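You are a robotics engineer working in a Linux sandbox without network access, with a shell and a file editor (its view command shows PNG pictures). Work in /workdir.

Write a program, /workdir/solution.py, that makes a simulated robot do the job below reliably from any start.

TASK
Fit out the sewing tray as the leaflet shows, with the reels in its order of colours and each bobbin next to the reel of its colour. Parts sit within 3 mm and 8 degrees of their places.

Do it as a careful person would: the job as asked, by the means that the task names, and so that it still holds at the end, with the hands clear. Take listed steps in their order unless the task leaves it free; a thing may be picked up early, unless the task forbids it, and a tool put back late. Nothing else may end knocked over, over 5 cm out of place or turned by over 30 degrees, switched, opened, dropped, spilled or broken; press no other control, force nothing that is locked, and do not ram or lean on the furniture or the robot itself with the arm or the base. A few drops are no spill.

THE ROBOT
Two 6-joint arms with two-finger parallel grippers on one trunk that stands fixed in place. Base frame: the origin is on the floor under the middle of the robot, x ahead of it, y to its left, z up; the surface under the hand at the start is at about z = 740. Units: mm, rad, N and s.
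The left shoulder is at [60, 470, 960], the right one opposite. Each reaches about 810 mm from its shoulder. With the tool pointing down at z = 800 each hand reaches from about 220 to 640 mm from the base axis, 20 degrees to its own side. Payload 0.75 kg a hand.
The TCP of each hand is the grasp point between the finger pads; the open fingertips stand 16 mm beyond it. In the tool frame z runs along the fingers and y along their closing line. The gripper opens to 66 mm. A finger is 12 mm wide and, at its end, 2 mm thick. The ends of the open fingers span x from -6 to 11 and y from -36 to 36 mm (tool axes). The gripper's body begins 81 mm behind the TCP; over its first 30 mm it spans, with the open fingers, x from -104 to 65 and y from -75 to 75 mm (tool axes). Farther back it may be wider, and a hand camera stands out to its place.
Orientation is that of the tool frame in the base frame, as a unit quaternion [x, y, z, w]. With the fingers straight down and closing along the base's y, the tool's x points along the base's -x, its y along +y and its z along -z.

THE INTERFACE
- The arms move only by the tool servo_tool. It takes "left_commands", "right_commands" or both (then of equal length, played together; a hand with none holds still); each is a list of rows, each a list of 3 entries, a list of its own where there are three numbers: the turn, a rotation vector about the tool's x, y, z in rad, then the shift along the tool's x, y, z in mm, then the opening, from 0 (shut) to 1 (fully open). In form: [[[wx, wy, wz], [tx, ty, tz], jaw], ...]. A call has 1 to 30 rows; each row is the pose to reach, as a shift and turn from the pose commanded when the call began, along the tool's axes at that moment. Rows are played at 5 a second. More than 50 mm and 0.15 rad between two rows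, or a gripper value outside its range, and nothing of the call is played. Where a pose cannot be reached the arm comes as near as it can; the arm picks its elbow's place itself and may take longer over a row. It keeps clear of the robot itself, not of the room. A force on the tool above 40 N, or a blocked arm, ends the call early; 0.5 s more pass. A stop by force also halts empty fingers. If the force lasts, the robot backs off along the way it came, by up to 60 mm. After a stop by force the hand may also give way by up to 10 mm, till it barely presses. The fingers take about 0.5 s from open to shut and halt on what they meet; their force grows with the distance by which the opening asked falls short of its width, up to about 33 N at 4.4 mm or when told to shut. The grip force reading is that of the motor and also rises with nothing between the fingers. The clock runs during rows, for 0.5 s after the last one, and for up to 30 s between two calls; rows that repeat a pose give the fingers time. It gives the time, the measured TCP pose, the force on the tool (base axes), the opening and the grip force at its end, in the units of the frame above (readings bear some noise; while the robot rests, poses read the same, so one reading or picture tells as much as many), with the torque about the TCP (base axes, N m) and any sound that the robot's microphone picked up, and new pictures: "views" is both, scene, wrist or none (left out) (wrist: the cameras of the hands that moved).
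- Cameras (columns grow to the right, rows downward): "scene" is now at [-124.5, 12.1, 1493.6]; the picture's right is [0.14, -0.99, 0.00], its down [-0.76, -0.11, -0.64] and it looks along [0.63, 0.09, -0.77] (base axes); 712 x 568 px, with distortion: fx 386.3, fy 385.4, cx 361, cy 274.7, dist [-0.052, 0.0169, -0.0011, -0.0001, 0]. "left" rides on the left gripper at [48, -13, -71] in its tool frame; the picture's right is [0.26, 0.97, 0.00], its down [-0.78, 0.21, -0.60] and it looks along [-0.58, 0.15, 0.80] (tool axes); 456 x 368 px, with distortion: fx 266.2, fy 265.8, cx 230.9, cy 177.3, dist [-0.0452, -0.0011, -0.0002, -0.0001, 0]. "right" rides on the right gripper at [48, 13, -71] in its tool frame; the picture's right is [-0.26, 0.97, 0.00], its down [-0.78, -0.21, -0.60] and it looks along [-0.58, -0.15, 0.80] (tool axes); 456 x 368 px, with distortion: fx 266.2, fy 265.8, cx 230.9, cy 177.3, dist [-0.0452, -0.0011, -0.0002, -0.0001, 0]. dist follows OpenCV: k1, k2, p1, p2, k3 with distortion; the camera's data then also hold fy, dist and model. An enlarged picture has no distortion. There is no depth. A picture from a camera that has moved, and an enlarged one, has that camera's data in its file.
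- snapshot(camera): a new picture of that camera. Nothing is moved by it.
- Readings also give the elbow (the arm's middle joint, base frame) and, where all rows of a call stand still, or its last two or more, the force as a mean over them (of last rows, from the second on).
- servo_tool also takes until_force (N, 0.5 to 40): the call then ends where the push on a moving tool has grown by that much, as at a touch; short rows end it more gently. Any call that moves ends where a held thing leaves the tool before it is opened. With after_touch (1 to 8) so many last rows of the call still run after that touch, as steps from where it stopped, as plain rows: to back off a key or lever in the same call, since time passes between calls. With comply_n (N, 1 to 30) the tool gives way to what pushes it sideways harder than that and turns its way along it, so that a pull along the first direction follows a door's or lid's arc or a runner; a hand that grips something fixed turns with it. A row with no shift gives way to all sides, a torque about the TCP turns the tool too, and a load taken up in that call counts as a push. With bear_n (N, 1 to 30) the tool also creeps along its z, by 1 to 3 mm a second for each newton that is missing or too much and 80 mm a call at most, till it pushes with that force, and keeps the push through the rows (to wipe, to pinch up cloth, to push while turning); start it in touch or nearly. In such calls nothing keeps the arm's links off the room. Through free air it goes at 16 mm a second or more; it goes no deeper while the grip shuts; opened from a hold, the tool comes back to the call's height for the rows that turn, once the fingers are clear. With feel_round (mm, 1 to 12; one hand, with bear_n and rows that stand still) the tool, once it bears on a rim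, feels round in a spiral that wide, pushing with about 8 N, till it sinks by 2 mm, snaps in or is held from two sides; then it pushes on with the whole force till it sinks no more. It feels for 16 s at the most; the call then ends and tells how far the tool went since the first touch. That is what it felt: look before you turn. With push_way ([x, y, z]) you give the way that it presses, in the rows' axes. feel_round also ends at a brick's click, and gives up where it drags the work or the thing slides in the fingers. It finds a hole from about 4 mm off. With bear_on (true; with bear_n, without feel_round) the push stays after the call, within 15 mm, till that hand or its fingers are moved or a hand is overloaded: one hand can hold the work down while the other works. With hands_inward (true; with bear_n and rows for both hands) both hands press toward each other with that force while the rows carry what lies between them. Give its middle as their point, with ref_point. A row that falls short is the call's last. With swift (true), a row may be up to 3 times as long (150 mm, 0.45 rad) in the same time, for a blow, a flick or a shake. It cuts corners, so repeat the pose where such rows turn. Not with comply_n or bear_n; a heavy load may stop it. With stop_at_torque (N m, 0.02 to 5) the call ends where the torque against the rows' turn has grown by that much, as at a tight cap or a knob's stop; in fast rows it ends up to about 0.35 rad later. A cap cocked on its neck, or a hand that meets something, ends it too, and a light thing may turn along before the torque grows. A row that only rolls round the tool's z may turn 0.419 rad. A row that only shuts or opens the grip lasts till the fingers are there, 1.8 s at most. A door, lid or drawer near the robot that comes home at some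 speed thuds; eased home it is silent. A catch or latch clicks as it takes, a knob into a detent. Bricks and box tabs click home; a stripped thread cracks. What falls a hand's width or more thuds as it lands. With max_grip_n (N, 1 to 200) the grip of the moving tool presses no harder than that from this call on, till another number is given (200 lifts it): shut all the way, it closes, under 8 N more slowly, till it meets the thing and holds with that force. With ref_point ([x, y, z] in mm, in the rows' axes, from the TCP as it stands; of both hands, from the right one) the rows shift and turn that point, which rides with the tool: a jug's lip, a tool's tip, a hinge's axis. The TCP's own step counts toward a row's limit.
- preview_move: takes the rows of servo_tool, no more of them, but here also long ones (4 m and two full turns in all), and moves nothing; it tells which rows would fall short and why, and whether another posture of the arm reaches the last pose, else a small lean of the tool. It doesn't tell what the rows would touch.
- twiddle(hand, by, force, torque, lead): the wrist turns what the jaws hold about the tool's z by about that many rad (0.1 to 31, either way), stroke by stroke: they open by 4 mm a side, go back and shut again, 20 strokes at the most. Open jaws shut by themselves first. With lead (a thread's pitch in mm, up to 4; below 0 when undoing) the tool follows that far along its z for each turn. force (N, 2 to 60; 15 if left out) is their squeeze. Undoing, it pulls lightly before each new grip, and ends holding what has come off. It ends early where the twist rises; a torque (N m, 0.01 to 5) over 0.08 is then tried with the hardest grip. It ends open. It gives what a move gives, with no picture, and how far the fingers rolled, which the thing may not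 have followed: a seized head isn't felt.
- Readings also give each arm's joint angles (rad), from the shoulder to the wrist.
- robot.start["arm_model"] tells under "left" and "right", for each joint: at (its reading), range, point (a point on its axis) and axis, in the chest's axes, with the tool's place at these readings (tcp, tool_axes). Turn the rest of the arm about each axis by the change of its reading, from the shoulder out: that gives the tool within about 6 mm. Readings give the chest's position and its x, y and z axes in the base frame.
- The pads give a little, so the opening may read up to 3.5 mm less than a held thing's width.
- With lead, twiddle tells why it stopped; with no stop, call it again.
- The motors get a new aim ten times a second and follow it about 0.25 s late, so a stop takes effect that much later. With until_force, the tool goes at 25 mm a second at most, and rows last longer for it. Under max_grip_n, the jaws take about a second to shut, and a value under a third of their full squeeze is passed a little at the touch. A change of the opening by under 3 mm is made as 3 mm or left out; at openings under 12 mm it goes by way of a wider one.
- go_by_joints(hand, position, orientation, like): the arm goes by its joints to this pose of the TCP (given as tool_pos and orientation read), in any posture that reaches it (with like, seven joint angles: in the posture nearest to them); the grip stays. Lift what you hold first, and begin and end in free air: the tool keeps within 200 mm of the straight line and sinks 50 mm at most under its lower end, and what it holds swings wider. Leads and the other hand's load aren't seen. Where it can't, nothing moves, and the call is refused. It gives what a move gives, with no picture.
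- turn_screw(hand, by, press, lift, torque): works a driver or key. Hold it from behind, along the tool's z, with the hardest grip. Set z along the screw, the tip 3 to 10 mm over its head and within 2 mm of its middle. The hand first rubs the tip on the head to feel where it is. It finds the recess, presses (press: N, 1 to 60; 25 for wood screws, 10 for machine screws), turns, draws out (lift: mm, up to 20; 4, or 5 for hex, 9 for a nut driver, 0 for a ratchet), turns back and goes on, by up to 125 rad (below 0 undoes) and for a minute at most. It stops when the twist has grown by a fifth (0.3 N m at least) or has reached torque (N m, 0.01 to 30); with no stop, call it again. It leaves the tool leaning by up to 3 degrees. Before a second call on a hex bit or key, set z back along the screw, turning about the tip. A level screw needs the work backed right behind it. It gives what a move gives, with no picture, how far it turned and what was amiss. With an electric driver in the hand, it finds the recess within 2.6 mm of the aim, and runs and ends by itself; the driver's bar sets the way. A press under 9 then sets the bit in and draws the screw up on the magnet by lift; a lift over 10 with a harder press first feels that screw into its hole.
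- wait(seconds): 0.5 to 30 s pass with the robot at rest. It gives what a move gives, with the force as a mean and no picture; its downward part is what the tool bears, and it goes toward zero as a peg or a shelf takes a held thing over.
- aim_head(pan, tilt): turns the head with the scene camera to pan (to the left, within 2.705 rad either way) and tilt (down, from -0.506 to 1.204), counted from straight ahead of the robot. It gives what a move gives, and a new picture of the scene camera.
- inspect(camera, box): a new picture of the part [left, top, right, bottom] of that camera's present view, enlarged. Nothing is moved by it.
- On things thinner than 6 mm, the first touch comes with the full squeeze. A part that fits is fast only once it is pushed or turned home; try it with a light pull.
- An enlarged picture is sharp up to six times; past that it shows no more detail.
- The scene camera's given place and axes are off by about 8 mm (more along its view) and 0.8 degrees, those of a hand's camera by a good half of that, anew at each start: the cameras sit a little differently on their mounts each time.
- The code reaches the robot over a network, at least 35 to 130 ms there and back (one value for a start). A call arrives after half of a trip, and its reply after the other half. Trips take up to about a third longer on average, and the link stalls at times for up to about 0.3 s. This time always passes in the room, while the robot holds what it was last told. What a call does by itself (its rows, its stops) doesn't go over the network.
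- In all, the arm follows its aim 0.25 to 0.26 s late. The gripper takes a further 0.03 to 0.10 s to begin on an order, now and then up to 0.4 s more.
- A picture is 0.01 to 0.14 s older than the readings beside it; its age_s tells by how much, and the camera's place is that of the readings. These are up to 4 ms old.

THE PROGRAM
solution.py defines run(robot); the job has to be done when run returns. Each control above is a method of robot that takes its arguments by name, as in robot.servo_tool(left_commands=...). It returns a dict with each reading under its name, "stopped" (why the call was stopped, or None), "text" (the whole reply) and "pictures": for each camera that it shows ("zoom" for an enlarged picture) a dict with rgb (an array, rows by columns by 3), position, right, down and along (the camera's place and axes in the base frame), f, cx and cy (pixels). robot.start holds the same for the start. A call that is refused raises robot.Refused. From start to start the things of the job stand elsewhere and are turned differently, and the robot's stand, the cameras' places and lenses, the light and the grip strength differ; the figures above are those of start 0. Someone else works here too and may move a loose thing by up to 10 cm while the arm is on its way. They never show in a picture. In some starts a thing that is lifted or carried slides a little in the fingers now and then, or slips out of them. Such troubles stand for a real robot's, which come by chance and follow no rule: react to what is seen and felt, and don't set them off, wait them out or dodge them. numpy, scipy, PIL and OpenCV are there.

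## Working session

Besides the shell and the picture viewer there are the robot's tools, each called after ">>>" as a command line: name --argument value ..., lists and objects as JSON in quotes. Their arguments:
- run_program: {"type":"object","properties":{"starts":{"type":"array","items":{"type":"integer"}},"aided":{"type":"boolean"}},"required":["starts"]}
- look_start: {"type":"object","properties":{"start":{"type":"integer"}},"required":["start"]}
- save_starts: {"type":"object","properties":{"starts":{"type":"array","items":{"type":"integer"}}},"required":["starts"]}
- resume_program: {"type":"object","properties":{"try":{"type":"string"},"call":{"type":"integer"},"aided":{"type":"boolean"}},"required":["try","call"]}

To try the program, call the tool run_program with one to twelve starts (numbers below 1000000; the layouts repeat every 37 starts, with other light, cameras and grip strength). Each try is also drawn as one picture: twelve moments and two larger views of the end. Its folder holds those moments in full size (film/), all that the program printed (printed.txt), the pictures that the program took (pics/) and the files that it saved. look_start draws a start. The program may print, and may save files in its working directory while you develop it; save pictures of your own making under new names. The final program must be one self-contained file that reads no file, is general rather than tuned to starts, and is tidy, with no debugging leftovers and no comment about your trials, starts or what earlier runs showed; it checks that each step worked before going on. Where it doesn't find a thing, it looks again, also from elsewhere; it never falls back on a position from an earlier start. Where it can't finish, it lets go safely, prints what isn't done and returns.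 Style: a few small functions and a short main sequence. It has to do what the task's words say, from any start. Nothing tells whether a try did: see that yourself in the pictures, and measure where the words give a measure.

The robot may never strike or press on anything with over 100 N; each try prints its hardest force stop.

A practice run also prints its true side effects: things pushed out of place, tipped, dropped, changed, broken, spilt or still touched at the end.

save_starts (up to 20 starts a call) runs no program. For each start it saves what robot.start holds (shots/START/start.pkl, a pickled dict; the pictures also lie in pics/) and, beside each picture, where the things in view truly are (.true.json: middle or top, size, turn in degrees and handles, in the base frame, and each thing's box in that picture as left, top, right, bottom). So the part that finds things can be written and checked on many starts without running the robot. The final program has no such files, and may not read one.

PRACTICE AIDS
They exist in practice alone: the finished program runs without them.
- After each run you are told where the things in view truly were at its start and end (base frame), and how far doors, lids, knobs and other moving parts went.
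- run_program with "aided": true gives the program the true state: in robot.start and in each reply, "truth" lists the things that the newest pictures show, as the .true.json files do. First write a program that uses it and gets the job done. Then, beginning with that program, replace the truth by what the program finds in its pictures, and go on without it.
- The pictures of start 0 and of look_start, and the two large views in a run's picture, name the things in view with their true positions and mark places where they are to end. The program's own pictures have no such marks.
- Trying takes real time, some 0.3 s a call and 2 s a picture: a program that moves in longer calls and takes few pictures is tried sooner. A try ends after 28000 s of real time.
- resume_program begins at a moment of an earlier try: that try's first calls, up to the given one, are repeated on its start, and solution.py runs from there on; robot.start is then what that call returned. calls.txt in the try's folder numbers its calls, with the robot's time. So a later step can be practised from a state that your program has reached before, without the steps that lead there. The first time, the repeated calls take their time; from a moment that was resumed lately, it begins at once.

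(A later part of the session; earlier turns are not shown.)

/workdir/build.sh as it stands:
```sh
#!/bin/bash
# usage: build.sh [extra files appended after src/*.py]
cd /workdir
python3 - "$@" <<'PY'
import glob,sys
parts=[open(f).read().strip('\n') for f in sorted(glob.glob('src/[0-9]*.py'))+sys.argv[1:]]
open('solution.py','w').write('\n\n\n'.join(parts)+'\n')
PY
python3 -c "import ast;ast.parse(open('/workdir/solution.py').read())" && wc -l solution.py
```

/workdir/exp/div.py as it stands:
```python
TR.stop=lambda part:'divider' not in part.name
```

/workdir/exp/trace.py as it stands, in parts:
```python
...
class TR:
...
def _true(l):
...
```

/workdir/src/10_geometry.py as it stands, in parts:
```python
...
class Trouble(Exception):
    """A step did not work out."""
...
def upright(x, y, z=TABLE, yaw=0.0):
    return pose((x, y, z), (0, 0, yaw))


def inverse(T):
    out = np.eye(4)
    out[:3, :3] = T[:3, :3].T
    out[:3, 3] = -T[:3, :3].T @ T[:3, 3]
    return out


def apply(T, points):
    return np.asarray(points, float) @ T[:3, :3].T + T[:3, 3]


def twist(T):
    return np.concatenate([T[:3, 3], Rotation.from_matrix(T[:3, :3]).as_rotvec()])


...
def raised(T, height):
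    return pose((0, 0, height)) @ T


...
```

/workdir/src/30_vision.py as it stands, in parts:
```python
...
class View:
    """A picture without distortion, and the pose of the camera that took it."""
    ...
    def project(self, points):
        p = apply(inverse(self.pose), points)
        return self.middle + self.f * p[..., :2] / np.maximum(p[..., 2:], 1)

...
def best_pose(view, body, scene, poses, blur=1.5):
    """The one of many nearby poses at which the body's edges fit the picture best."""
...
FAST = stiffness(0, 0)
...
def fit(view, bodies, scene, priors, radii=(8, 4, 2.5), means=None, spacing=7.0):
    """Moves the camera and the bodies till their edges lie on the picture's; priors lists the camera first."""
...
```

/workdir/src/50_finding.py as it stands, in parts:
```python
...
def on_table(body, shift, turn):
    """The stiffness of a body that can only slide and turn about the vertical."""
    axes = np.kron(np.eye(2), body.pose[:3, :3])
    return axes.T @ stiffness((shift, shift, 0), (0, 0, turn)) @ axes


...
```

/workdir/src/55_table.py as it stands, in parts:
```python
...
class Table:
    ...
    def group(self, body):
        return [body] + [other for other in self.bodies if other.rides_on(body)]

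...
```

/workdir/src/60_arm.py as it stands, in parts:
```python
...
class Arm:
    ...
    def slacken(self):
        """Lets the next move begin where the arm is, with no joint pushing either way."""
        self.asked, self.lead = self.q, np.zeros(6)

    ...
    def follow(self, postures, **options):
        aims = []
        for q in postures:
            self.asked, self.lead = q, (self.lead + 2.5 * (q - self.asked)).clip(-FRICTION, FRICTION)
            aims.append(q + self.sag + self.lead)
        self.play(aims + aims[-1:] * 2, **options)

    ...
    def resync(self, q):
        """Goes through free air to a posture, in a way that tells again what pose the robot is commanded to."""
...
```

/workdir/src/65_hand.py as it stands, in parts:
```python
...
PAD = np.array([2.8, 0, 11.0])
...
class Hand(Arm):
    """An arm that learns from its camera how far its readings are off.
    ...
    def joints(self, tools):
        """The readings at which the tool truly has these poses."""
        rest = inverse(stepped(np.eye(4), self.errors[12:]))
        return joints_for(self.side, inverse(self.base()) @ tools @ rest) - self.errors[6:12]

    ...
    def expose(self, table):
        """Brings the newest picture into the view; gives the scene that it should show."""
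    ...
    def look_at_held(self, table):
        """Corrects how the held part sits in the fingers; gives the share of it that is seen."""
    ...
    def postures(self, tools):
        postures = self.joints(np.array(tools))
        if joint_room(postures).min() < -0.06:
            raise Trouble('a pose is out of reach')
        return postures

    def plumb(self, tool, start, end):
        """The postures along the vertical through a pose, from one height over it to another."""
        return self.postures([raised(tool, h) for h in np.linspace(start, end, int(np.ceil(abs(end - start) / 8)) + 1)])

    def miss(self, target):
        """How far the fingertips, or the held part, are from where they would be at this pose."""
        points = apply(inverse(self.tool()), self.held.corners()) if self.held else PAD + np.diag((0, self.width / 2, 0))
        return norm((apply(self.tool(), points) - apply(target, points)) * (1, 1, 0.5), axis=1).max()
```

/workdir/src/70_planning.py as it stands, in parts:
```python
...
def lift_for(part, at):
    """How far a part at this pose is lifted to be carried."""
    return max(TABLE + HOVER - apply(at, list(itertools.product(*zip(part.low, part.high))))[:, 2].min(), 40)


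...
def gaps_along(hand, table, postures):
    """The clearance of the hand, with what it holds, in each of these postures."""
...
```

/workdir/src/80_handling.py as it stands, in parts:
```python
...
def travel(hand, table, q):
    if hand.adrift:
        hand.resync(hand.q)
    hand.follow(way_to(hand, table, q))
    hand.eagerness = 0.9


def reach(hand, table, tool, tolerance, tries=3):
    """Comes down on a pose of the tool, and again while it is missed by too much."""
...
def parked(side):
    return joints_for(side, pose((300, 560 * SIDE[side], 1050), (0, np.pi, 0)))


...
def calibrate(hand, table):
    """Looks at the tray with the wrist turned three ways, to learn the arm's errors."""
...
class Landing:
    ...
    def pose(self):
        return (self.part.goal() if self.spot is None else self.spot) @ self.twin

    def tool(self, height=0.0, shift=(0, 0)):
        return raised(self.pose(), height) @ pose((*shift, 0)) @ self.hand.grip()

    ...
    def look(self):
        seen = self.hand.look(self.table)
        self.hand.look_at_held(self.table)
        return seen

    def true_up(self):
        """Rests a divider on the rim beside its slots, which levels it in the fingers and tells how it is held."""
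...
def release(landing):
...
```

View /workdir/v/a.png

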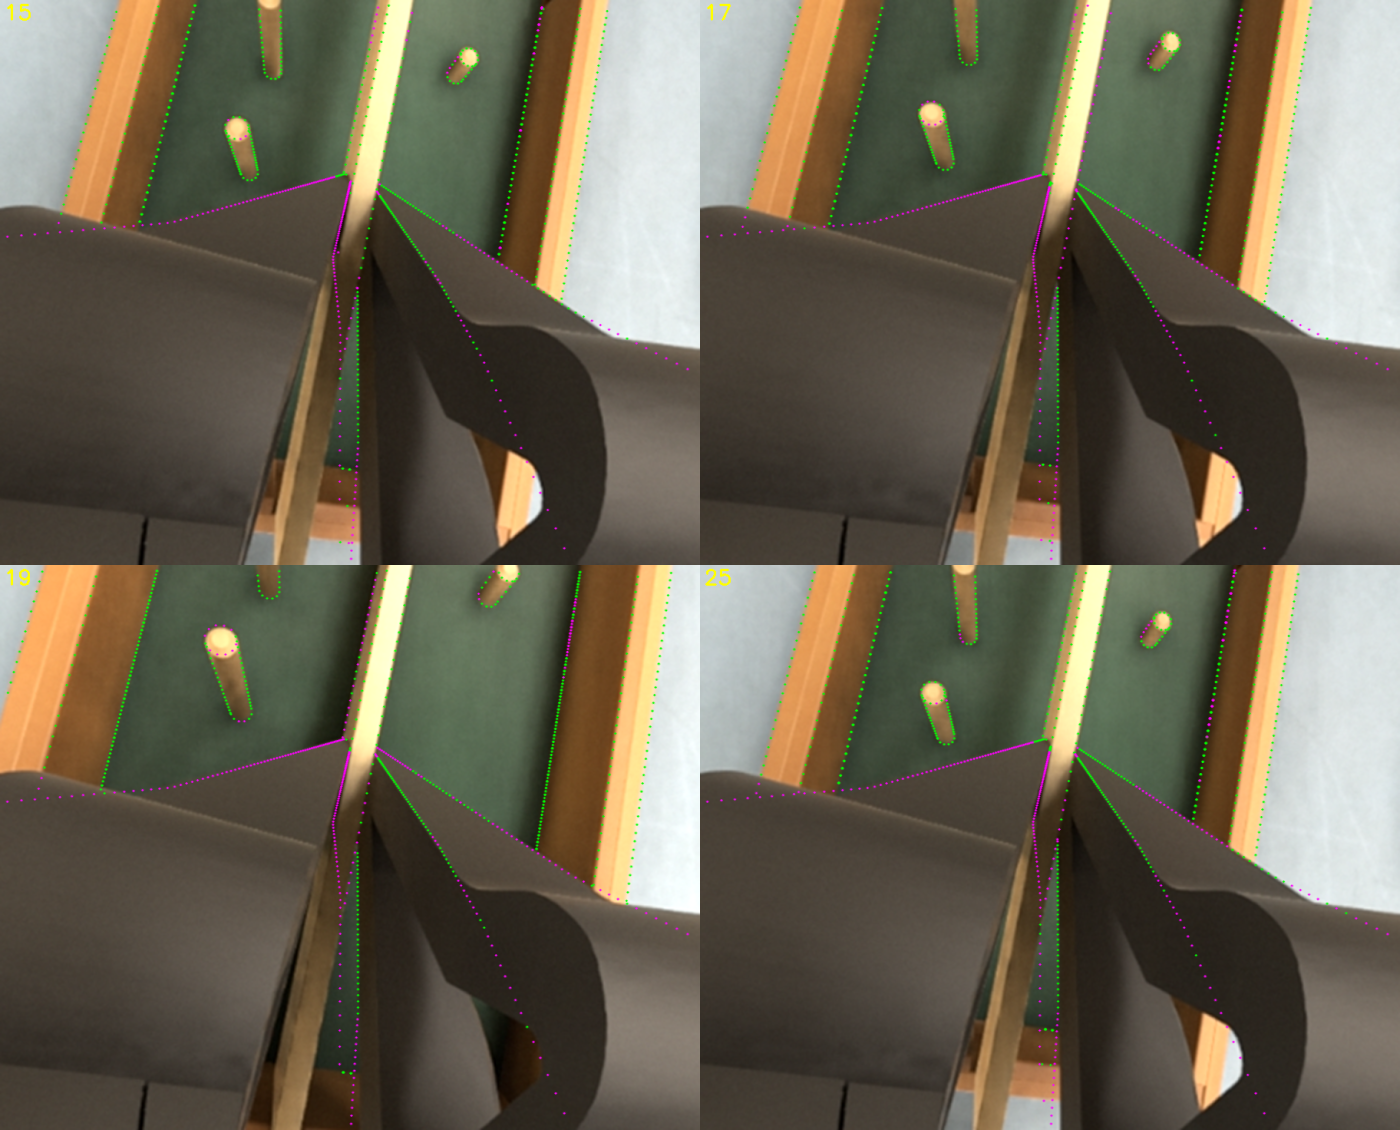

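```bash
cd /workdir
cat > exp/ins.py <<'E'
PUSHES = np.array([upright(x, y, 0, turn) for x in np.linspace(-9, 9, 13) for y in np.linspace(-9, 9, 13) for turn in np.linspace(-0.06, 0.06, 11)])
def look_for_tray(self, table):
    view, tray, scene = self.view, table.tray, self.expose(table); b=tray.pose
    tray.pose = best_pose(view, tray, scene, tray.pose @ PUSHES, 2.5)
    fit(view, [tray], scene, [FAST, on_table(tray, 3, 0.015)], (7, 4))
    return twist(inverse(b)@tray.pose)
OUT=open('ins.txt','w')
def state(l,tag,near,tray=True):
    h=l.hand; half=l.part.high[0]; b=l.pose()
    if tray: look_for_tray(h,l.table)
    h.look(l.table); h.look_at_held(l.table)
    ends=np.array([(near*half,0,0),(-near*half,0,0)])
    e=apply(inverse(l.pose())@l.part.pose,ends)-ends; m=apply(inverse(b)@l.pose(),ends)-ends
    print('  %s X %.1f Y %.1f %.1f h %.1f | tray X %.1f Y %.1f %.1f | %s'%(tag,near*e[0,0],e[0,1]*l.sg,e[1,1]*l.sg,(h.tool()[2,3]-(l.pose()@l.first_grip)[2,3]),near*m[0,0],m[0,1]*l.sg,m[1,1]*l.sg,_true(l)),file=OUT,flush=True)
    return e
def trial(l,sg,steps):
    hand,half,grip=l.hand,l.part.high[0],l.first_grip; l.sg=sg
    near=1 if apply(grip,PAD)[0]>=0 else -1
    lag=9 if half>100 else 0
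    def at(w,seat):
        x,a,b,ha,hb=w
        return seat@pose((near*x,sg*(a+b)/2,l.entry+(ha+hb)/2),(0,-near*(ha-hb)/2/half,near*sg*(a-b)/2/half))@grip
    W=np.array([(-1.5,-4,-4-lag,12,12),(-1.5,-4,-4-lag,-4,-4),(-1.5,3.5,3.5-lag,-5,-5),(2.5,3.5,3.5-lag,-5,-6),(5,3.5,3.5+1.2*lag,-5,-10)],float)
    reach(hand,l.table,at(W[0],l.pose()),1.5,3); state(l,'W0',near,False)
    if hand.miss(at(W[0],l.pose()))>1.5: reach(hand,l.table,at(W[0],l.pose()),1.5,3)
    seat=l.pose()
    for i,n in zip((1,2,3,4),(3,8,4,9)):
        hand.follow(hand.postures([at(w,seat) for w in np.linspace(W[i-1],W[i],n+1)[1:]]))
        if steps or i==4: e=state(l,'W%d'%i,near)
    hand.slacken(); line=hand.tool()
    over=(l.pose()@grip)[2,3]-line[2,3]
    hand.follow(hand.plumb(line,0,over-3)[1:]); state(l,'DOWN',near)
    hand.slacken()
def place(l):
    hand,table,part=l.hand,l.table,l.part
    travel(hand, table, hand.postures(l.tool(lift_for(part, l.pose()))))
    seen=l.look()
    if max(seen.get(body, 0) for body in table.group(table.tray)) < 0.35: raise Trouble('the tray is not where it should be')
    l.first_grip=hand.grip()
    print(part.name,hand.side,'grip',apply(hand.grip(),PAD),'q',hand.q,file=OUT)
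    for n in range(N):
        print('trial',n,TR.calls,file=OUT)
        trial(l,1-2*(n%2),n<4)
        t=_true(l).replace('[',' ').replace(']',' ').split()
        if n>=N-3 and t and abs(float(t[3]))<1.5: break
        hand.follow(hand.plumb(hand.tool(),0,(l.pose()@l.first_grip)[2,3]+l.entry+16-hand.tool()[2,3]))
    else: raise SystemExit
    release(l)
    if not part.long or part.high[0]<100: raise SystemExit
N=12
def unload(*a): raise SystemExit
E
./build.sh exp/trace.py exp/div.py exp/ins.py
```

```text
1923 solution.py
```

>>> run_program --starts '[0,21]' --aided true

```text
start 0: the program ran to its end; ended at 339 s after 183 calls; force stops 0; side effects: st long is still touched; picture: runs/021_start0/film.png
truly, at the start (base frame, mm): sewing tray middle [480.0, 100.0, 761.0], turned -91.0 degrees; long divider middle [364.0, 67.0, 757.0], turned -84.0 degrees; short divider middle [284.0, 59.0, 757.0], turned -84.0 degrees; short divider middle [324.0, 63.0, 757.0], turned -84.0 degrees; bobbin rail middle [346.0, 525.0, 761.0], turned -167.0 degrees; cotton reel middle [410.0, 390.0, 761.0], turned 17.0 degrees; wound bobbin middle [308.0, 262.0, 746.0], turned 93.0 degrees; cotton reel middle [620.0, 275.0, 761.0], turned -129.0 degrees; wound bobbin middle [587.0, 490.0, 746.0], turned -151.0 degrees; cotton reel middle [538.0, 439.0, 761.0], turned 149.0 degrees; wound bobbin middle [555.0, 307.0, 746.0], turned -76.0 degrees; cotton reel middle [616.0, 222.0, 761.0], turned -99.0 degrees; wound bobbin middle [376.0, 294.0, 746.0], turned 25.0 degrees; cotton reel middle [520.0, 359.0, 761.0], turned 148.0 degrees; wound bobbin middle [269.0, 333.0, 746.0], turned 115.0 degrees; pincushion middle [300.0, -249.0, 765.0],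 turned 45.0 degrees
truly, at the end (base frame, mm): sewing tray middle [475.0, 135.0, 761.0], turned -89.0 degrees; long divider middle [473.0, 133.0, 800.0], turned -91.0 degrees; short divider middle [284.0, 59.0, 757.0], turned -84.0 degrees; short divider middle [324.0, 63.0, 757.0], turned -84.0 degrees; bobbin rail middle [346.0, 525.0, 761.0], turned -167.0 degrees; cotton reel middle [410.0, 390.0, 761.0], turned 17.0 degrees; wound bobbin middle [308.0, 262.0, 746.0], turned 93.0 degrees; cotton reel middle [620.0, 275.0, 761.0], turned -129.0 degrees; wound bobbin middle [587.0, 490.0, 746.0], turned -151.0 degrees; cotton reel middle [538.0, 439.0, 761.0], turned 149.0 degrees; wound bobbin middle [555.0, 307.0, 746.0], turned -76.0 degrees; wound bobbin middle [376.0, 294.0, 746.0], turned 25.0 degrees; cotton reel middle [520.0, 359.0, 761.0], turned 148.0 degrees; wound bobbin middle [269.0, 333.0, 746.0], turned 115.0 degrees; pincushion middle [300.0, -249.0, 765.0], turned 45.0 degrees; button canister middle [593.0, -337.0, 764.0], turned 167.0 degrees

start 21: the program ran to its end; ended at 381 s after 197 calls; force stops 0; side effects: st long is still touched; picture: runs/021_start21/film.png
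truly, at the start (base frame, mm): sewing tray middle [599.0, -44.0, 761.0], turned -76.0 degrees; long divider middle [425.0, -61.0, 757.0], turned -79.0 degrees; short divider middle [346.0, -76.0, 757.0], turned -79.0 degrees; short divider middle [386.0, -68.0, 757.0], turned -79.0 degrees; bobbin rail middle [328.0, 279.0, 761.0], turned -95.0 degrees; cotton reel middle [477.0, 328.0, 761.0], turned 103.0 degrees; wound bobbin middle [432.0, 125.0, 746.0], turned -180.0 degrees; cotton reel middle [497.0, 175.0, 761.0], turned -151.0 degrees; wound bobbin middle [562.0, 341.0, 746.0], turned -62.0 degrees; cotton reel middle [723.0, 303.0, 761.0], turned -29.0 degrees; wound bobbin middle [521.0, 226.0, 746.0], turned -10.0 degrees; cotton reel middle [600.0, 193.0, 761.0], turned 62.0 degrees; wound bobbin middle [557.0, 148.0, 746.0], turned 86.0 degrees; cotton reel middle [631.0, 254.0, 761.0], turned 110.0 degrees; wound bobbin middle [435.0, 166.0, 746.0], turned -79.0 degrees; pincushion middle [677.0, -308.0, 765.0], turned 103.0 degrees
truly, at the end (base frame, mm): sewing tray middle [598.0, -26.0, 761.0], turned -71.0 degrees; long divider middle [594.0, -26.0, 804.0], turned -72.0 degrees; short divider middle [347.0, -76.0, 757.0], turned -79.0 degrees; short divider middle [386.0, -68.0, 757.0], turned -79.0 degrees; bobbin rail middle [328.0, 279.0, 761.0], turned -95.0 degrees; cotton reel middle [477.0, 328.0, 761.0], turned 103.0 degrees; wound bobbin middle [432.0, 125.0, 746.0], turned -180.0 degrees; cotton reel middle [497.0, 175.0, 761.0], turned -151.0 degrees; wound bobbin middle [562.0, 341.0, 746.0], turned -62.0 degrees; wound bobbin middle [521.0, 226.0, 746.0], turned -10.0 degrees; cotton reel middle [600.0, 193.0, 761.0], turned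 62.0 degrees; wound bobbin middle [557.0, 148.0, 746.0], turned 86.0 degrees; cotton reel middle [631.0, 254.0, 761.0], turned 110.0 degrees; wound bobbin middle [435.0, 166.0, 746.0], turned -79.0 degrees; pincushion middle [677.0, -308.0, 765.0], turned 103.0 degrees; button canister middle [533.0, -311.0, 764.0], turned 0.0 degrees
```

```bash
cd /workdir && cat runs/021_start0/ins.txt | sed 's/  */ /g' | head -50
```

```text
long divider left grip [-1.14 0.18 17.65] q [-0.68 0.74 1.15 -0.11 1.1 -2.13]
trial 0 44
 W0 X -0.1 Y -3.9 -13.2 h 35.0 | tray X 0.0 Y 0.0 -0.0 | TRUE [ 0.1 -8. 36.6] tilt 0
 W1 X -2.7 Y -2.9 -10.9 h 21.8 | tray X 0.5 Y 0.1 -0.7 | TRUE [ 2.1 -7. 23.6] tilt 0
 W2 X -3.8 Y 5.7 -3.7 h 21.0 | tray X -0.5 Y -0.2 0.4 | TRUE [ 4. 1.1 23.6] tilt 1
 W3 X -2.9 Y 3.3 -4.5 h 16.9 | tray X 0.3 Y 0.1 0.2 | TRUE [ 3. 0.1 19.6] tilt 2
 W4 X -2.7 Y 5.6 15.3 h 18.5 | tray X 3.2 Y 0.1 -0.2 | TRUE [ 3.8 10.1 20.6] tilt 2
 DOWN X -5.1 Y 10.5 18.4 h 10.1 | tray X -0.5 Y 0.2 0.5 | TRUE [ 5.8 14.1 12.6] tilt 5
trial 1 59
 W0 X -1.3 Y -5.3 -11.5 h 35.0 | tray X 0.0 Y -0.0 0.0 | TRUE [ 1.9 8. 37.6] tilt 4
 W1 X -2.9 Y -4.5 -12.7 h 22.4 | tray X 0.1 Y 0.2 0.2 | TRUE [ 3.9 8.1 24.6] tilt 1
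 W2 X -2.8 Y 3.3 -7.2 h 17.7 | tray X 0.1 Y -0.0 -0.1 | TRUE [ 4. 2.1 20.6] tilt 2
 W3 X -2.8 Y 3.8 -3.5 h 17.7 | tray X 1.6 Y 0.4 -0.0 | TRUE [ 3. -0.9 20.6] tilt 2
 W4 X -2.8 Y 3.7 15.2 h 17.6 | tray X 1.9 Y 0.1 -0.1 | TRUE [ 3.2 -8.9 20.6] tilt 2
 DOWN X -4.8 Y 0.2 13.1 h 9.9 | tray X -0.1 Y 0.2 0.4 | TRUE [ 5.1 -6.9 12.6] tilt 5
trial 2 73
 W0 X -1.6 Y -2.6 -14.2 h 36.5 | tray X 0.0 Y 0.0 -0.0 | TRUE [ 2.1 -8. 39.6] tilt 5
 W1 X -2.8 Y -4.0 -12.4 h 22.4 | tray X 0.2 Y -0.1 -0.0 | TRUE [ 3.1 -7.9 25.6] tilt 1
 W2 X -4.0 Y 6.0 -4.8 h 20.4 | tray X -0.3 Y 0.3 0.1 | TRUE [ 4. 1.1 23.6] tilt 1
 W3 X -2.7 Y 2.5 -6.5 h 16.0 | tray X 0.9 Y -0.1 0.0 | TRUE [ 3. -1.9 18.6] tilt 2
 W4 X -2.6 Y 5.0 14.5 h 17.8 | tray X 2.0 Y -0.0 -0.1 | TRUE [ 3.8 10.1 20.6] tilt 2
 DOWN X -4.4 Y 8.6 16.8 h 9.4 | tray X -0.3 Y -0.0 0.7 | TRUE [ 4.8 13.1 12.6] tilt 5
trial 3 87
 W0 X -1.1 Y -5.7 -13.2 h 35.1 | tray X 0.0 Y -0.0 0.0 | TRUE [ 1.8 10. 38.6] tilt 4
 W1 X -2.7 Y -5.2 -12.8 h 20.9 | tray X 0.3 Y 0.3 0.3 | TRUE [ 2.8 9.1 20.6] tilt 5
 W2 X -0.7 Y -1.5 -3.4 h 15.3 | tray X 0.1 Y 1.7 -0.1 | TRUE [ 1. 2. 14.6] tilt 4
 W3 X 0.9 Y -1.6 -3.7 h 15.7 | tray X 0.9 Y 0.7 -0.0 | TRUE [-0. 2. 15.6] tilt 4
 W4 X 0.8 Y -2.1 17.2 h 15.3 | tray X 0.9 Y 1.3 -0.2 | TRUE [-0.9 -8. 14.6] tilt 4
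 DOWN X -1.0 Y -3.1 11.1 h 12.6 | tray X -1.0 Y 0.3 -0.5 | TRUE [ 1.1 -5. 12.6] tilt 5
trial 4 101
 W0 X -2.4 Y -3.1 -12.9 h 35.3 | tray X 0.0 Y 0.0 -0.0 | TRUE [ 2.1 -8. 35.6] tilt 5
 W4 X -2.7 Y 7.2 12.7 h 19.7 | tray X 3.1 Y -0.2 -0.2 | TRUE [ 3. 9. 19.6] tilt 4
 DOWN X -5.1 Y 10.5 16.7 h 12.4 | tray X -0.1 Y 0.1 0.2 | TRUE [ 5. 13. 12.6] tilt 5
trial 5 111
 W0 X -1.5 Y -4.6 -10.9 h 34.6 | tray X 0.0 Y -0.0 0.0 | TRUE [ 2. 7. 34.6] tilt 4
 W4 X 0.9 Y -1.3 14.3 h 17.6 | tray X 1.5 Y 3.0 0.2 | TRUE [-1. -7. 17.6] tilt 3
 DOWN X -0.5 Y -2.7 11.5 h 12.1 | tray X -0.5 Y 0.3 -0.2 | TRUE [-0. -5. 12.6] tilt 5
trial 6 121
 W0 X -1.5 Y -2.9 -14.1 h 34.8 | tray X 0.0 Y 0.0 -0.0 | TRUE [ 2. -9. 35.6] tilt 5
 W4 X -2.7 Y 8.1 15.1 h 19.8 | tray X 4.7 Y -0.6 0.1 | TRUE [ 3. 11. 20.6] tilt 4
 DOWN X -5.0 Y 11.4 18.5 h 12.0 | tray X -0.4 Y -0.0 0.3 | TRUE [ 5. 14. 12.6] tilt 5
trial 7 131
 W0 X -1.5 Y -6.2 -11.4 h 37.1 | tray X 0.0 Y -0.0 0.0 | TRUE [ 2. 9. 37.6] tilt 5
 W4 X -3.0 Y 2.6 14.5 h 18.7 | tray X 4.4 Y 0.4 0.0 | TRUE [ 4. -8. 19.6] tilt 2
 DOWN X -5.0 Y -0.8 12.7 h 11.7 | tray X -0.4 Y 0.3 0.4 | TRUE [ 5. -6. 12.6] tilt 5
trial 8 141
 W0 X -1.6 Y -2.5 -14.3 h 37.5 | tray X 0.0 Y 0.0 -0.0 | TRUE [ 2. -8. 38.6] tilt 5
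 W4 X -2.8 Y 6.7 15.1 h 19.5 | tray X 3.4 Y -0.1 -0.0 | TRUE [ 3.2 10.9 20.6] tilt 2
 DOWN X -4.7 Y 10.5 18.7 h 11.2 | tray X -0.0 Y -0.0 -0.1 | TRUE [ 5.3 14.9 12.6] tilt 5
trial 9 152
```

```bash
cd /workdir && export OMP_NUM_THREADS=1 && cat > exp/e7.py <<'E'
def place(l):
    hand,table,part=l.hand,l.table,l.part; r=hand.robot
    travel(hand, table, hand.postures(l.tool(lift_for(part, l.pose()))))
    v=View(r.aim_head(pan=0,tilt=0.8)['pictures']['scene']); v.pose=v.pose@table.head_error
    pts=[apply(part.pose,(s*part.high[0],0,10)) for s in(-1,1)]+[apply(table.tray.pose,p) for p in((147,0,28),(-147,0,28),(87.5,59,28),(87.5,-59,28))]
    for i,p in enumerate(pts):
        c=v.project(p); z=r.inspect(camera='scene',box=[int(c[0]-20),int(c[1]-16),int(c[0]+20),int(c[1]+16)])['pictures']['zoom']
        cv2.imwrite('z%d.png'%i,z['rgb'][...,::-1])
    other=Hand(r,'right'); other.resync(parked('right')); calibrate(other,table)
    end=min(pts[:2],key=lambda p:p[1])
    for j,(dx,dz,t) in enumerate(((-100,30,0.35),(-70,0,0.5))):
        tool=upright(end[0]+dx,end[1]-10,end[2]+dz,0)@pose(turn=(0,np.pi-t,0))
        travel(other,table,other.joints(tool)); other.look(table); c=other.view.project(end)
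        z=r.inspect(camera='right',box=[int(c[0]-50),int(c[1]-40),int(c[0]+50),int(c[1]+40)])['pictures']['zoom']; cv2.imwrite('z%d.png'%(6+j),z['rgb'][...,::-1])
    for j,(P,dx) in enumerate((((147,0,28),60),((87.5,-59,28),-70))):
        p=apply(table.tray.pose,P); tool=upright(p[0]-60,p[1]-(10 if j==0 else 60),p[2]+25,0)@pose(turn=(0,np.pi-0.1,0))
        if j==1: break
        travel(other,table,other.joints(raised(tool,0)@pose((0,0,0)))) if gaps_along(other,table,[other.joints(tool)])[0]>5 else None
    raise SystemExit
E
./build.sh exp/trace.py exp/div.py exp/e7.py >/dev/null; grep -c . runs/021_start21/ins.txt; python3 lk.py 021_start0 r8 r9 r10 r11
```

```text
61
```

View /workdir/v/a.png

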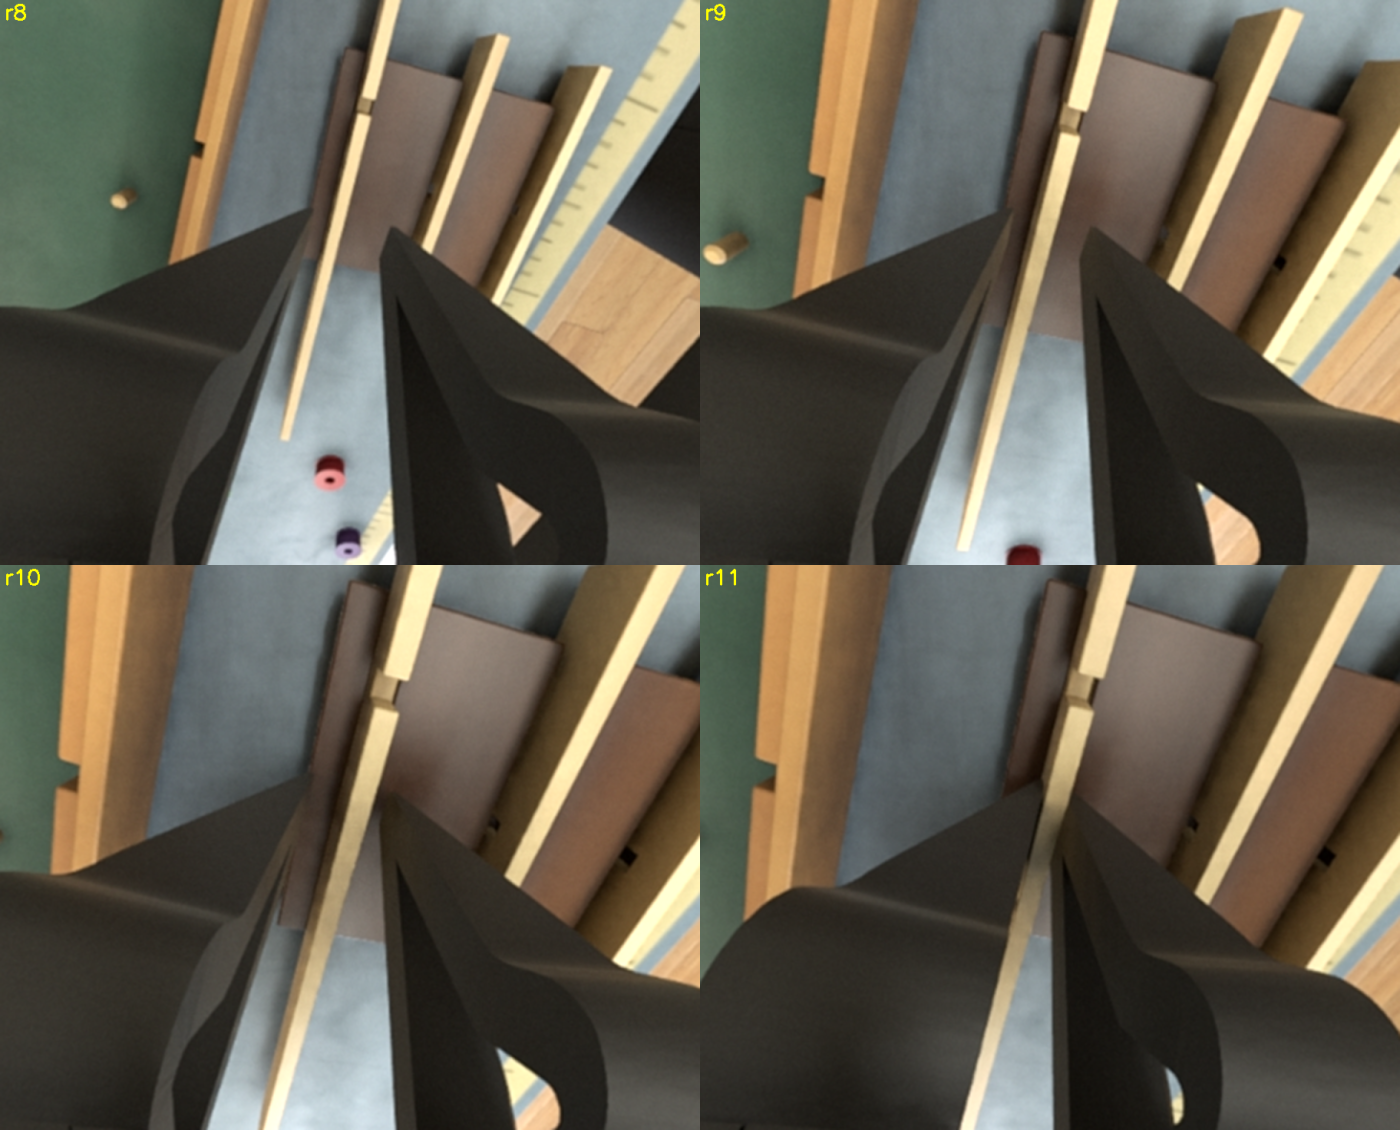

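```bash
cd /workdir && python3 - <<'E'
s=open('exp/ins.py').read()
a=s.index('def trial('); b=s.index('def place(')
s=s[:a]+'''def trial(l,sg,kind):
    hand,half=l.hand,l.part.high[0]; l.sg=sg
    near=1 if apply(l.first_grip,PAD)[0]>=0 else -1
    l.true_up(); hand.look(l.table); hand.look_at_held(l.table); grip=hand.grip()
    def at(w,seat):
        x,y,h,roll=w
        return seat@pose((near*x,sg*y,l.entry+h),(-sg*roll,0,0))@grip
    W={'S':[(0,0,7,0),(0,0,-6,0)],
       'R':[(0,-2.5,7,.17),(0,-2.5,-3,.17),(0,3,-4,.17),(0,3,-8,0)],
       'X':[(-1,-2,7,.17),(-1,-2,-3,.17),(2,-1,-3.5,.17),(3,3.5,-4,.17),(3,3.5,-8,0)]}[kind]
    W=np.array(W,float)
    try: hand.postures([at(w,l.pose()) for w in W])
    except Trouble: print('  unreachable',file=OUT); return
    reach(hand,l.table,at(W[0],l.pose()),0.9,4); state(l,'W0',near,False)
    if hand.miss(at(W[0],l.pose()))>1.3: reach(hand,l.table,at(W[0],l.pose()),0.9,4); state(l,'W0',near,False)
    seat=l.pose()
    for i in range(1,len(W)):
        hand.follow(hand.postures([at(w,seat) for w in np.linspace(W[i-1],W[i],3 if i==1 else 6)[1:]]))
        state(l,'W%d'%i,near)
    hand.slacken(); line=hand.tool()
    over=(l.pose()@grip)[2,3]-line[2,3]
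    hand.follow(hand.plumb(line,0,over-2)[1:]); state(l,'DOWN',near)
    hand.slacken()
'''+s[b:]
s=s.replace("print('trial',n,TR.calls,file=OUT)","print('trial',n,'SRX'[n%3],TR.calls,file=OUT)").replace("trial(l,1-2*(n%2),n<4)","trial(l,1-2*(n%2),'SRX'[n%3])").replace("N=12","N=21").replace("n>=N-3","n>=N-6")
s=s.replace("(h.tool()[2,3]-(l.pose()@l.first_grip)[2,3])","(h.tool()[2,3]-l.tool()[2,3])")
open('exp/ins.py','w').write(s)
E
./build.sh exp/trace.py exp/div.py exp/ins.py; cat > t52.py <<'E'
import sys,re,glob
for f in sorted(glob.glob(f'runs/{sys.argv[1]}/ins.txt')):
    print(f); rows={}
    for l in open(f):
        if 'grip' in l: print(l.strip()[:110]); continue
        if l.startswith('trial'): cur=l.split()[1:3]; st={}; continue
        if 'unreach' in l: print(*cur,'unreachable'); continue
        w=l.replace('[',' ').replace(']',' ').split(); st[w[0]]=w
        if w[0]=='DOWN':
            t=w[w.index('TRUE')+1:] if 'TRUE' in w else ['?']*5
            last=st[max(k for k in st if k!='DOWN')]
            f=lambda w:'%4s %4s %4s h%s'%(w[2],w[4],w[5],w[7])
            if len(sys.argv)<3 or cur[1] in sys.argv[2]: print('%2s'%cur[0],cur[1],'OK ' if t[2]!='?' and float(t[2])<1.5 else '-- ','W1',f(st['W1']),'| last',f(last),'| dn',w[7],'T',t[0],t[1],t[2],t[4])
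E
```

```text
1928 solution.py
```

>>> run_program --starts '[0,21]' --aided true

```text
start 0: the program ran to its end; ended at 933 s after 603 calls; force stops 0; side effects: none; picture: runs/022_start0/film.png
truly, at the start (base frame, mm): sewing tray middle [480.0, 100.0, 761.0], turned -91.0 degrees; long divider middle [364.0, 67.0, 757.0], turned -84.0 degrees; short divider middle [284.0, 59.0, 757.0], turned -84.0 degrees; short divider middle [324.0, 63.0, 757.0], turned -84.0 degrees; bobbin rail middle [346.0, 525.0, 761.0], turned -167.0 degrees; cotton reel middle [410.0, 390.0, 761.0], turned 17.0 degrees; wound bobbin middle [308.0, 262.0, 746.0], turned 93.0 degrees; cotton reel middle [620.0, 275.0, 761.0], turned -129.0 degrees; wound bobbin middle [587.0, 490.0, 746.0], turned -151.0 degrees; cotton reel middle [538.0, 439.0, 761.0], turned 149.0 degrees; wound bobbin middle [555.0, 307.0, 746.0], turned -76.0 degrees; cotton reel middle [616.0, 222.0, 761.0], turned -99.0 degrees; wound bobbin middle [376.0, 294.0, 746.0], turned 25.0 degrees; cotton reel middle [520.0, 359.0, 761.0], turned 148.0 degrees; wound bobbin middle [269.0, 333.0, 746.0], turned 115.0 degrees; pincushion middle [300.0, -249.0, 765.0], turned 45.0 degrees
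truly, at the end (base frame, mm): sewing tray middle [491.0, 84.0, 761.0], turned -91.0 degrees; long divider middle [491.0, 84.0, 760.0], turned -91.0 degrees; short divider middle [284.0, 59.0, 757.0], turned -84.0 degrees; short divider middle [490.0, 57.0, 760.0], turned -1.0 degrees; bobbin rail middle [346.0, 525.0, 761.0], turned -167.0 degrees; cotton reel middle [410.0, 390.0, 761.0], turned 17.0 degrees; wound bobbin middle [308.0, 262.0, 746.0], turned 93.0 degrees; cotton reel middle [620.0, 275.0, 761.0], turned -129.0 degrees; wound bobbin middle [555.0, 307.0, 746.0], turned -76.0 degrees; cotton reel middle [616.0, 222.0, 761.0], turned -99.0 degrees; wound bobbin middle [376.0, 294.0, 746.0], turned 25.0 degrees; cotton reel middle [520.0, 359.0, 761.0], turned 148.0 degrees; wound bobbin middle [269.0, 333.0, 746.0], turned 115.0 degrees; pincushion middle [300.0, -249.0, 765.0], turned 45.0 degrees; button canister middle [593.0, -337.0, 764.0], turned 167.0 degrees; ribbon roll middle [719.0, -159.0, 761.0], turned 169.0 degrees

start 21: the program ran to its end; ended at 519 s after 307 calls; force stops 0; side effects: st long is still touched; picture: runs/022_start21/film.png
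truly, at the start (base frame, mm): sewing tray middle [599.0, -44.0, 761.0], turned -76.0 degrees; long divider middle [425.0, -61.0, 757.0], turned -79.0 degrees; short divider middle [346.0, -76.0, 757.0], turned -79.0 degrees; short divider middle [386.0, -68.0, 757.0], turned -79.0 degrees; bobbin rail middle [328.0, 279.0, 761.0], turned -95.0 degrees; cotton reel middle [477.0, 328.0, 761.0], turned 103.0 degrees; wound bobbin middle [432.0, 125.0, 746.0], turned -180.0 degrees; cotton reel middle [497.0, 175.0, 761.0], turned -151.0 degrees; wound bobbin middle [562.0, 341.0, 746.0], turned -62.0 degrees; cotton reel middle [723.0, 303.0, 761.0], turned -29.0 degrees; wound bobbin middle [521.0, 226.0, 746.0], turned -10.0 degrees; cotton reel middle [600.0, 193.0, 761.0], turned 62.0 degrees; wound bobbin middle [557.0, 148.0, 746.0], turned 86.0 degrees; cotton reel middle [631.0, 254.0, 761.0], turned 110.0 degrees; wound bobbin middle [435.0, 166.0, 746.0], turned -79.0 degrees; pincushion middle [677.0, -308.0, 765.0], turned 103.0 degrees
truly, at the end (base frame, mm): sewing tray middle [612.0, -50.0, 761.0], turned -75.0 degrees; long divider middle [251.0, 554.0, 995.0], turned -176.0 degrees; short divider middle [347.0, -76.0, 757.0], turned -79.0 degrees; short divider middle [386.0, -68.0, 757.0], turned -78.0 degrees; bobbin rail middle [328.0, 279.0, 761.0], turned -95.0 degrees; cotton reel middle [477.0, 328.0, 761.0], turned 103.0 degrees; wound bobbin middle [432.0, 125.0, 746.0], turned -180.0 degrees; cotton reel middle [497.0, 175.0, 761.0], turned -151.0 degrees; wound bobbin middle [562.0, 341.0, 746.0], turned -62.0 degrees; cotton reel middle [723.0, 303.0, 761.0], turned -29.0 degrees; wound bobbin middle [521.0, 226.0, 746.0], turned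 -10.0 degrees; cotton reel middle [600.0, 193.0, 761.0], turned 62.0 degrees; wound bobbin middle [557.0, 148.0, 746.0], turned 86.0 degrees; cotton reel middle [631.0, 254.0, 761.0], turned 110.0 degrees; wound bobbin middle [435.0, 166.0, 746.0], turned -79.0 degrees; pincushion middle [677.0, -308.0, 765.0], turned 103.0 degrees
long divider: a pose is out of reach
```

```bash
cd /workdir && python3 t52.py '022_*'
```

```text
runs/022_start0/ins.txt
long divider left grip [-0.41  0.19 17.78] q [-0.68  0.75  1.14 -0.12  1.11 -2.13]
 0 S --  W1 -0.5  1.0  0.5 h19.7 | last -0.5  1.0  0.5 h19.7 | dn 10.6 T 1. 0. 11.6 4
 1 R --  W1  0.3 -3.2 -3.0 h23.4 | last -1.5 -1.2 -1.1 h19.2 | dn 11.3 T 2. 1.1 12.6 5
 2 X OK  W1 -0.8  0.2 -1.5 h21.8 | last  0.6  0.3 -0.6 h14.2 | dn -0.1 T 0. -0. 0.6 0
 3 S OK  W1  0.5 -0.3 -0.5 h17.8 | last  0.5 -0.3 -0.5 h17.8 | dn -0.0 T -0. 1. 0.6 0
 4 R OK  W1 -0.3 -2.4 -0.8 h22.7 | last  0.5 -0.1 -0.2 h13.3 | dn 0.0 T 0. 0. 0.6 0
 5 X --  W1 -1.6 -2.4 -2.4 h23.2 | last -1.1 -1.5  0.4 h17.7 | dn 11.2 T 1. 1. 12.6 4
 6 S OK  W1  0.5  0.2  0.2 h17.6 | last  0.5  0.2  0.2 h17.6 | dn -0.0 T -0. 1. 0.6 0
 7 R --  W1 -0.4 -1.9 -3.6 h23.1 | last -3.3 -0.9 -0.6 h19.3 | dn 11.7 T 4.9 3.2 12.6 5
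 8 X OK  W1 -0.6 -0.4 -1.4 h21.3 | last  0.4 -0.3 -0.2 h14.9 | dn 0.3 T -1. -0. 0.6 0
 9 S OK  W1 -0.0 -0.4 -0.3 h18.5 | last -0.0 -0.4 -0.3 h18.5 | dn -0.0 T 1. 0. 0.6 0
10 R OK  W1  0.2 -2.8 -2.7 h23.4 | last  0.1 -0.4 -0.1 h12.8 | dn -0.1 T -1. -0. 0.6 0
11 X --  W1 -1.3 -2.1 -2.6 h23.0 | last -1.5 -1.2 -1.3 h19.6 | dn 11.4 T 2. 1. 12.6 5
12 S OK  W1  0.5 -0.1 -0.1 h18.1 | last  0.5 -0.1 -0.1 h18.1 | dn 0.0 T -0. 1. 0.6 0
13 R --  W1 -0.7 -2.1 -3.1 h23.3 | last -2.0 -1.3 -1.7 h19.2 | dn 11.8 T 3. 1.1 12.6 5
14 X OK  W1 -1.5 -0.7 -2.2 h22.6 | last  0.5 -0.1 -0.3 h14.2 | dn -0.1 T 0. -1. 0.6 0
15 S OK  W1 -0.6 -0.6 -0.5 h18.3 | last -0.6 -0.6 -0.5 h18.3 | dn -0.0 T 0. 0. 0.6 0
short divider left grip [-19.18  -0.11  18.39] q [-0.84  0.77  1.09  0.18  1.12  2.32]
 0 S OK  W1 -0.4 -0.1 -0.2 h18.7 | last -0.4 -0.1 -0.2 h18.7 | dn 0.4 T 0.5 -0. 0.6 0
 1 R OK  W1 -0.0 -2.6 -2.5 h23.4 | last  0.1 -0.5 -0.3 h15.2 | dn 0.2 T -0.5 -0.1 0.6 0
 2 X --  W1 -1.6 -1.6 -2.9 h23.0 | last -1.0 -0.2 -0.0 h20.7 | dn 9.5 T 0.5 -0. 13.6 9
 3 S OK  W1 -1.3  0.2 -0.2 h22.7 | last -1.3  0.2 -0.2 h22.7 | dn 1.9 T 0.5 1. 0.6 0
 4 R OK  W1 -0.6 -2.3 -1.6 h23.1 | last -0.7  0.4  0.2 h17.6 | dn 0.1 T 0.5 0.5 0.6 1
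 5 X --  W1 -0.8 -2.2 -0.8 h22.8 | last -0.9  0.7  0.1 h20.7 | dn 1.4 T -0.5 0.5 1.6 1
 6 S OK  W1 -0.7 -0.1 -0.3 h20.1 | last -0.7 -0.1 -0.3 h20.1 | dn 0.4 T -0.5 -0.5 0.6 0
 7 R --  W1 -0.4 -2.8 -3.0 h23.4 | last -2.9  1.7  1.8 h23.6 | dn 22.1 T 1.5 2. 23.6 0
 8 X --  W1 -1.8 -1.4 -1.7 h22.9 | last -2.5 -0.2  0.1 h20.9 | dn 9.8 T 0.5 0. 13.6 10
 9 S --  W1 -2.2 -0.5  0.2 h16.1 | last -2.2 -0.5  0.2 h16.1 | dn 12.9 T 0.5 -1. 15.6 7
10 R --  W1  0.1 -4.3 -2.7 h24.7 | last -2.3  0.1  0.6 h21.4 | dn 6.3 T -0.5 -0. 7.6 5
11 X OK  W1 -1.4 -1.4 -1.3 h22.7 | last -1.5  0.3 -0.1 h15.2 | dn 0.6 T 0.5 -0. 0.6 0
12 S OK  W1 -1.5  0.2  0.3 h18.8 | last -1.5  0.2  0.3 h18.8 | dn 0.5 T 0.5 -1. 0.6 0
13 R OK  W1 -0.3 -3.1 -2.8 h23.5 | last -1.5 -0.2 -0.4 h14.1 | dn 0.1 T 0.5 -1. 0.6 0
14 X --  W1 -1.4 -1.5 -1.4 h22.7 | last -4.1 -3.1 -1.7 h23.7 | dn 23.1 T 2.5 2.5 24.6 1
15 S OK  W1 -1.7 -0.5 -0.4 h20.3 | last -1.7 -0.5 -0.4 h20.3 | dn 0.0 T -0.5 -0.5 0.6 1
runs/022_start21/ins.txt
long divider left grip [-75.51   0.04  17.31] q [-0.58  1.05  0.73 -0.53  0.93 -2.12]
 0 S --  W1  0.2  1.6  1.7 h20.6 | last  0.2  1.6  1.7 h20.6 | dn 18.5 T 1.2 0.7 14.6 4
 1 R --  W1  1.5 -4.3 -4.0 h23.7 | last -4.5 -2.4 -1.1 h22.8 | dn 6.0 T 5.3 4.9 12.6 5
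2 X unreachable
 3 S --  W1 -0.5 -0.9 -0.4 h22.0 | last -0.5 -0.9 -0.4 h22.0 | dn 1.3 T 1. -0.2 1.6 0
4 R unreachable
 5 X --  W1 -1.4 -2.0 -5.3 h22.5 | last -2.5 -0.8  1.5 h18.9 | dn 5.5 T 3.9 3.1 12.6 5
 6 S --  W1 -0.6  0.8  1.2 h22.8 | last -0.6  0.8  1.2 h22.8 | dn 5.7 T 2.7 2.4 12.6 5
 7 R --  W1  1.1 -3.0 -4.7 h23.5 | last -4.8 -1.5 -2.0 h20.1 | dn 5.4 T 5.2 3.8 12.6 5
8 X unreachable
 9 S --  W1 -0.0  0.3 -0.8 h21.0 | last -0.0  0.3 -0.8 h21.0 | dn 4.0 T 0. 0. 3.6 1
10 R unreachable
11 X --  W1 -2.8 -4.6 -5.5 h24.4 | last -2.2  1.9 -0.7 h21.7 | dn 1.0 T 0. -0. 1.6 1
12 S --  W1 -0.8  1.4  1.4 h21.3 | last -0.8  1.4  1.4 h21.3 | dn 4.2 T -1. 0.3 3.6 1
13 R --  W1  1.2 -2.5 -2.3 h21.5 | last -1.8 -0.0 -0.3 h17.7 | dn 0.7 T 0.3 1. 3.6 0
14 X unreachable
15 S --  W1 -1.2 -0.5 -0.9 h21.1 | last -1.2 -0.5 -0.9 h21.1 | dn 1.2 T 1.2 0.7 2.6 1
16 R unreachable
17 X --  W1 -1.1 -3.0 -3.5 h21.4 | last -1.2  0.7 -0.6 h19.4 | dn 0.6 T 0. -0. 4.6 1
```

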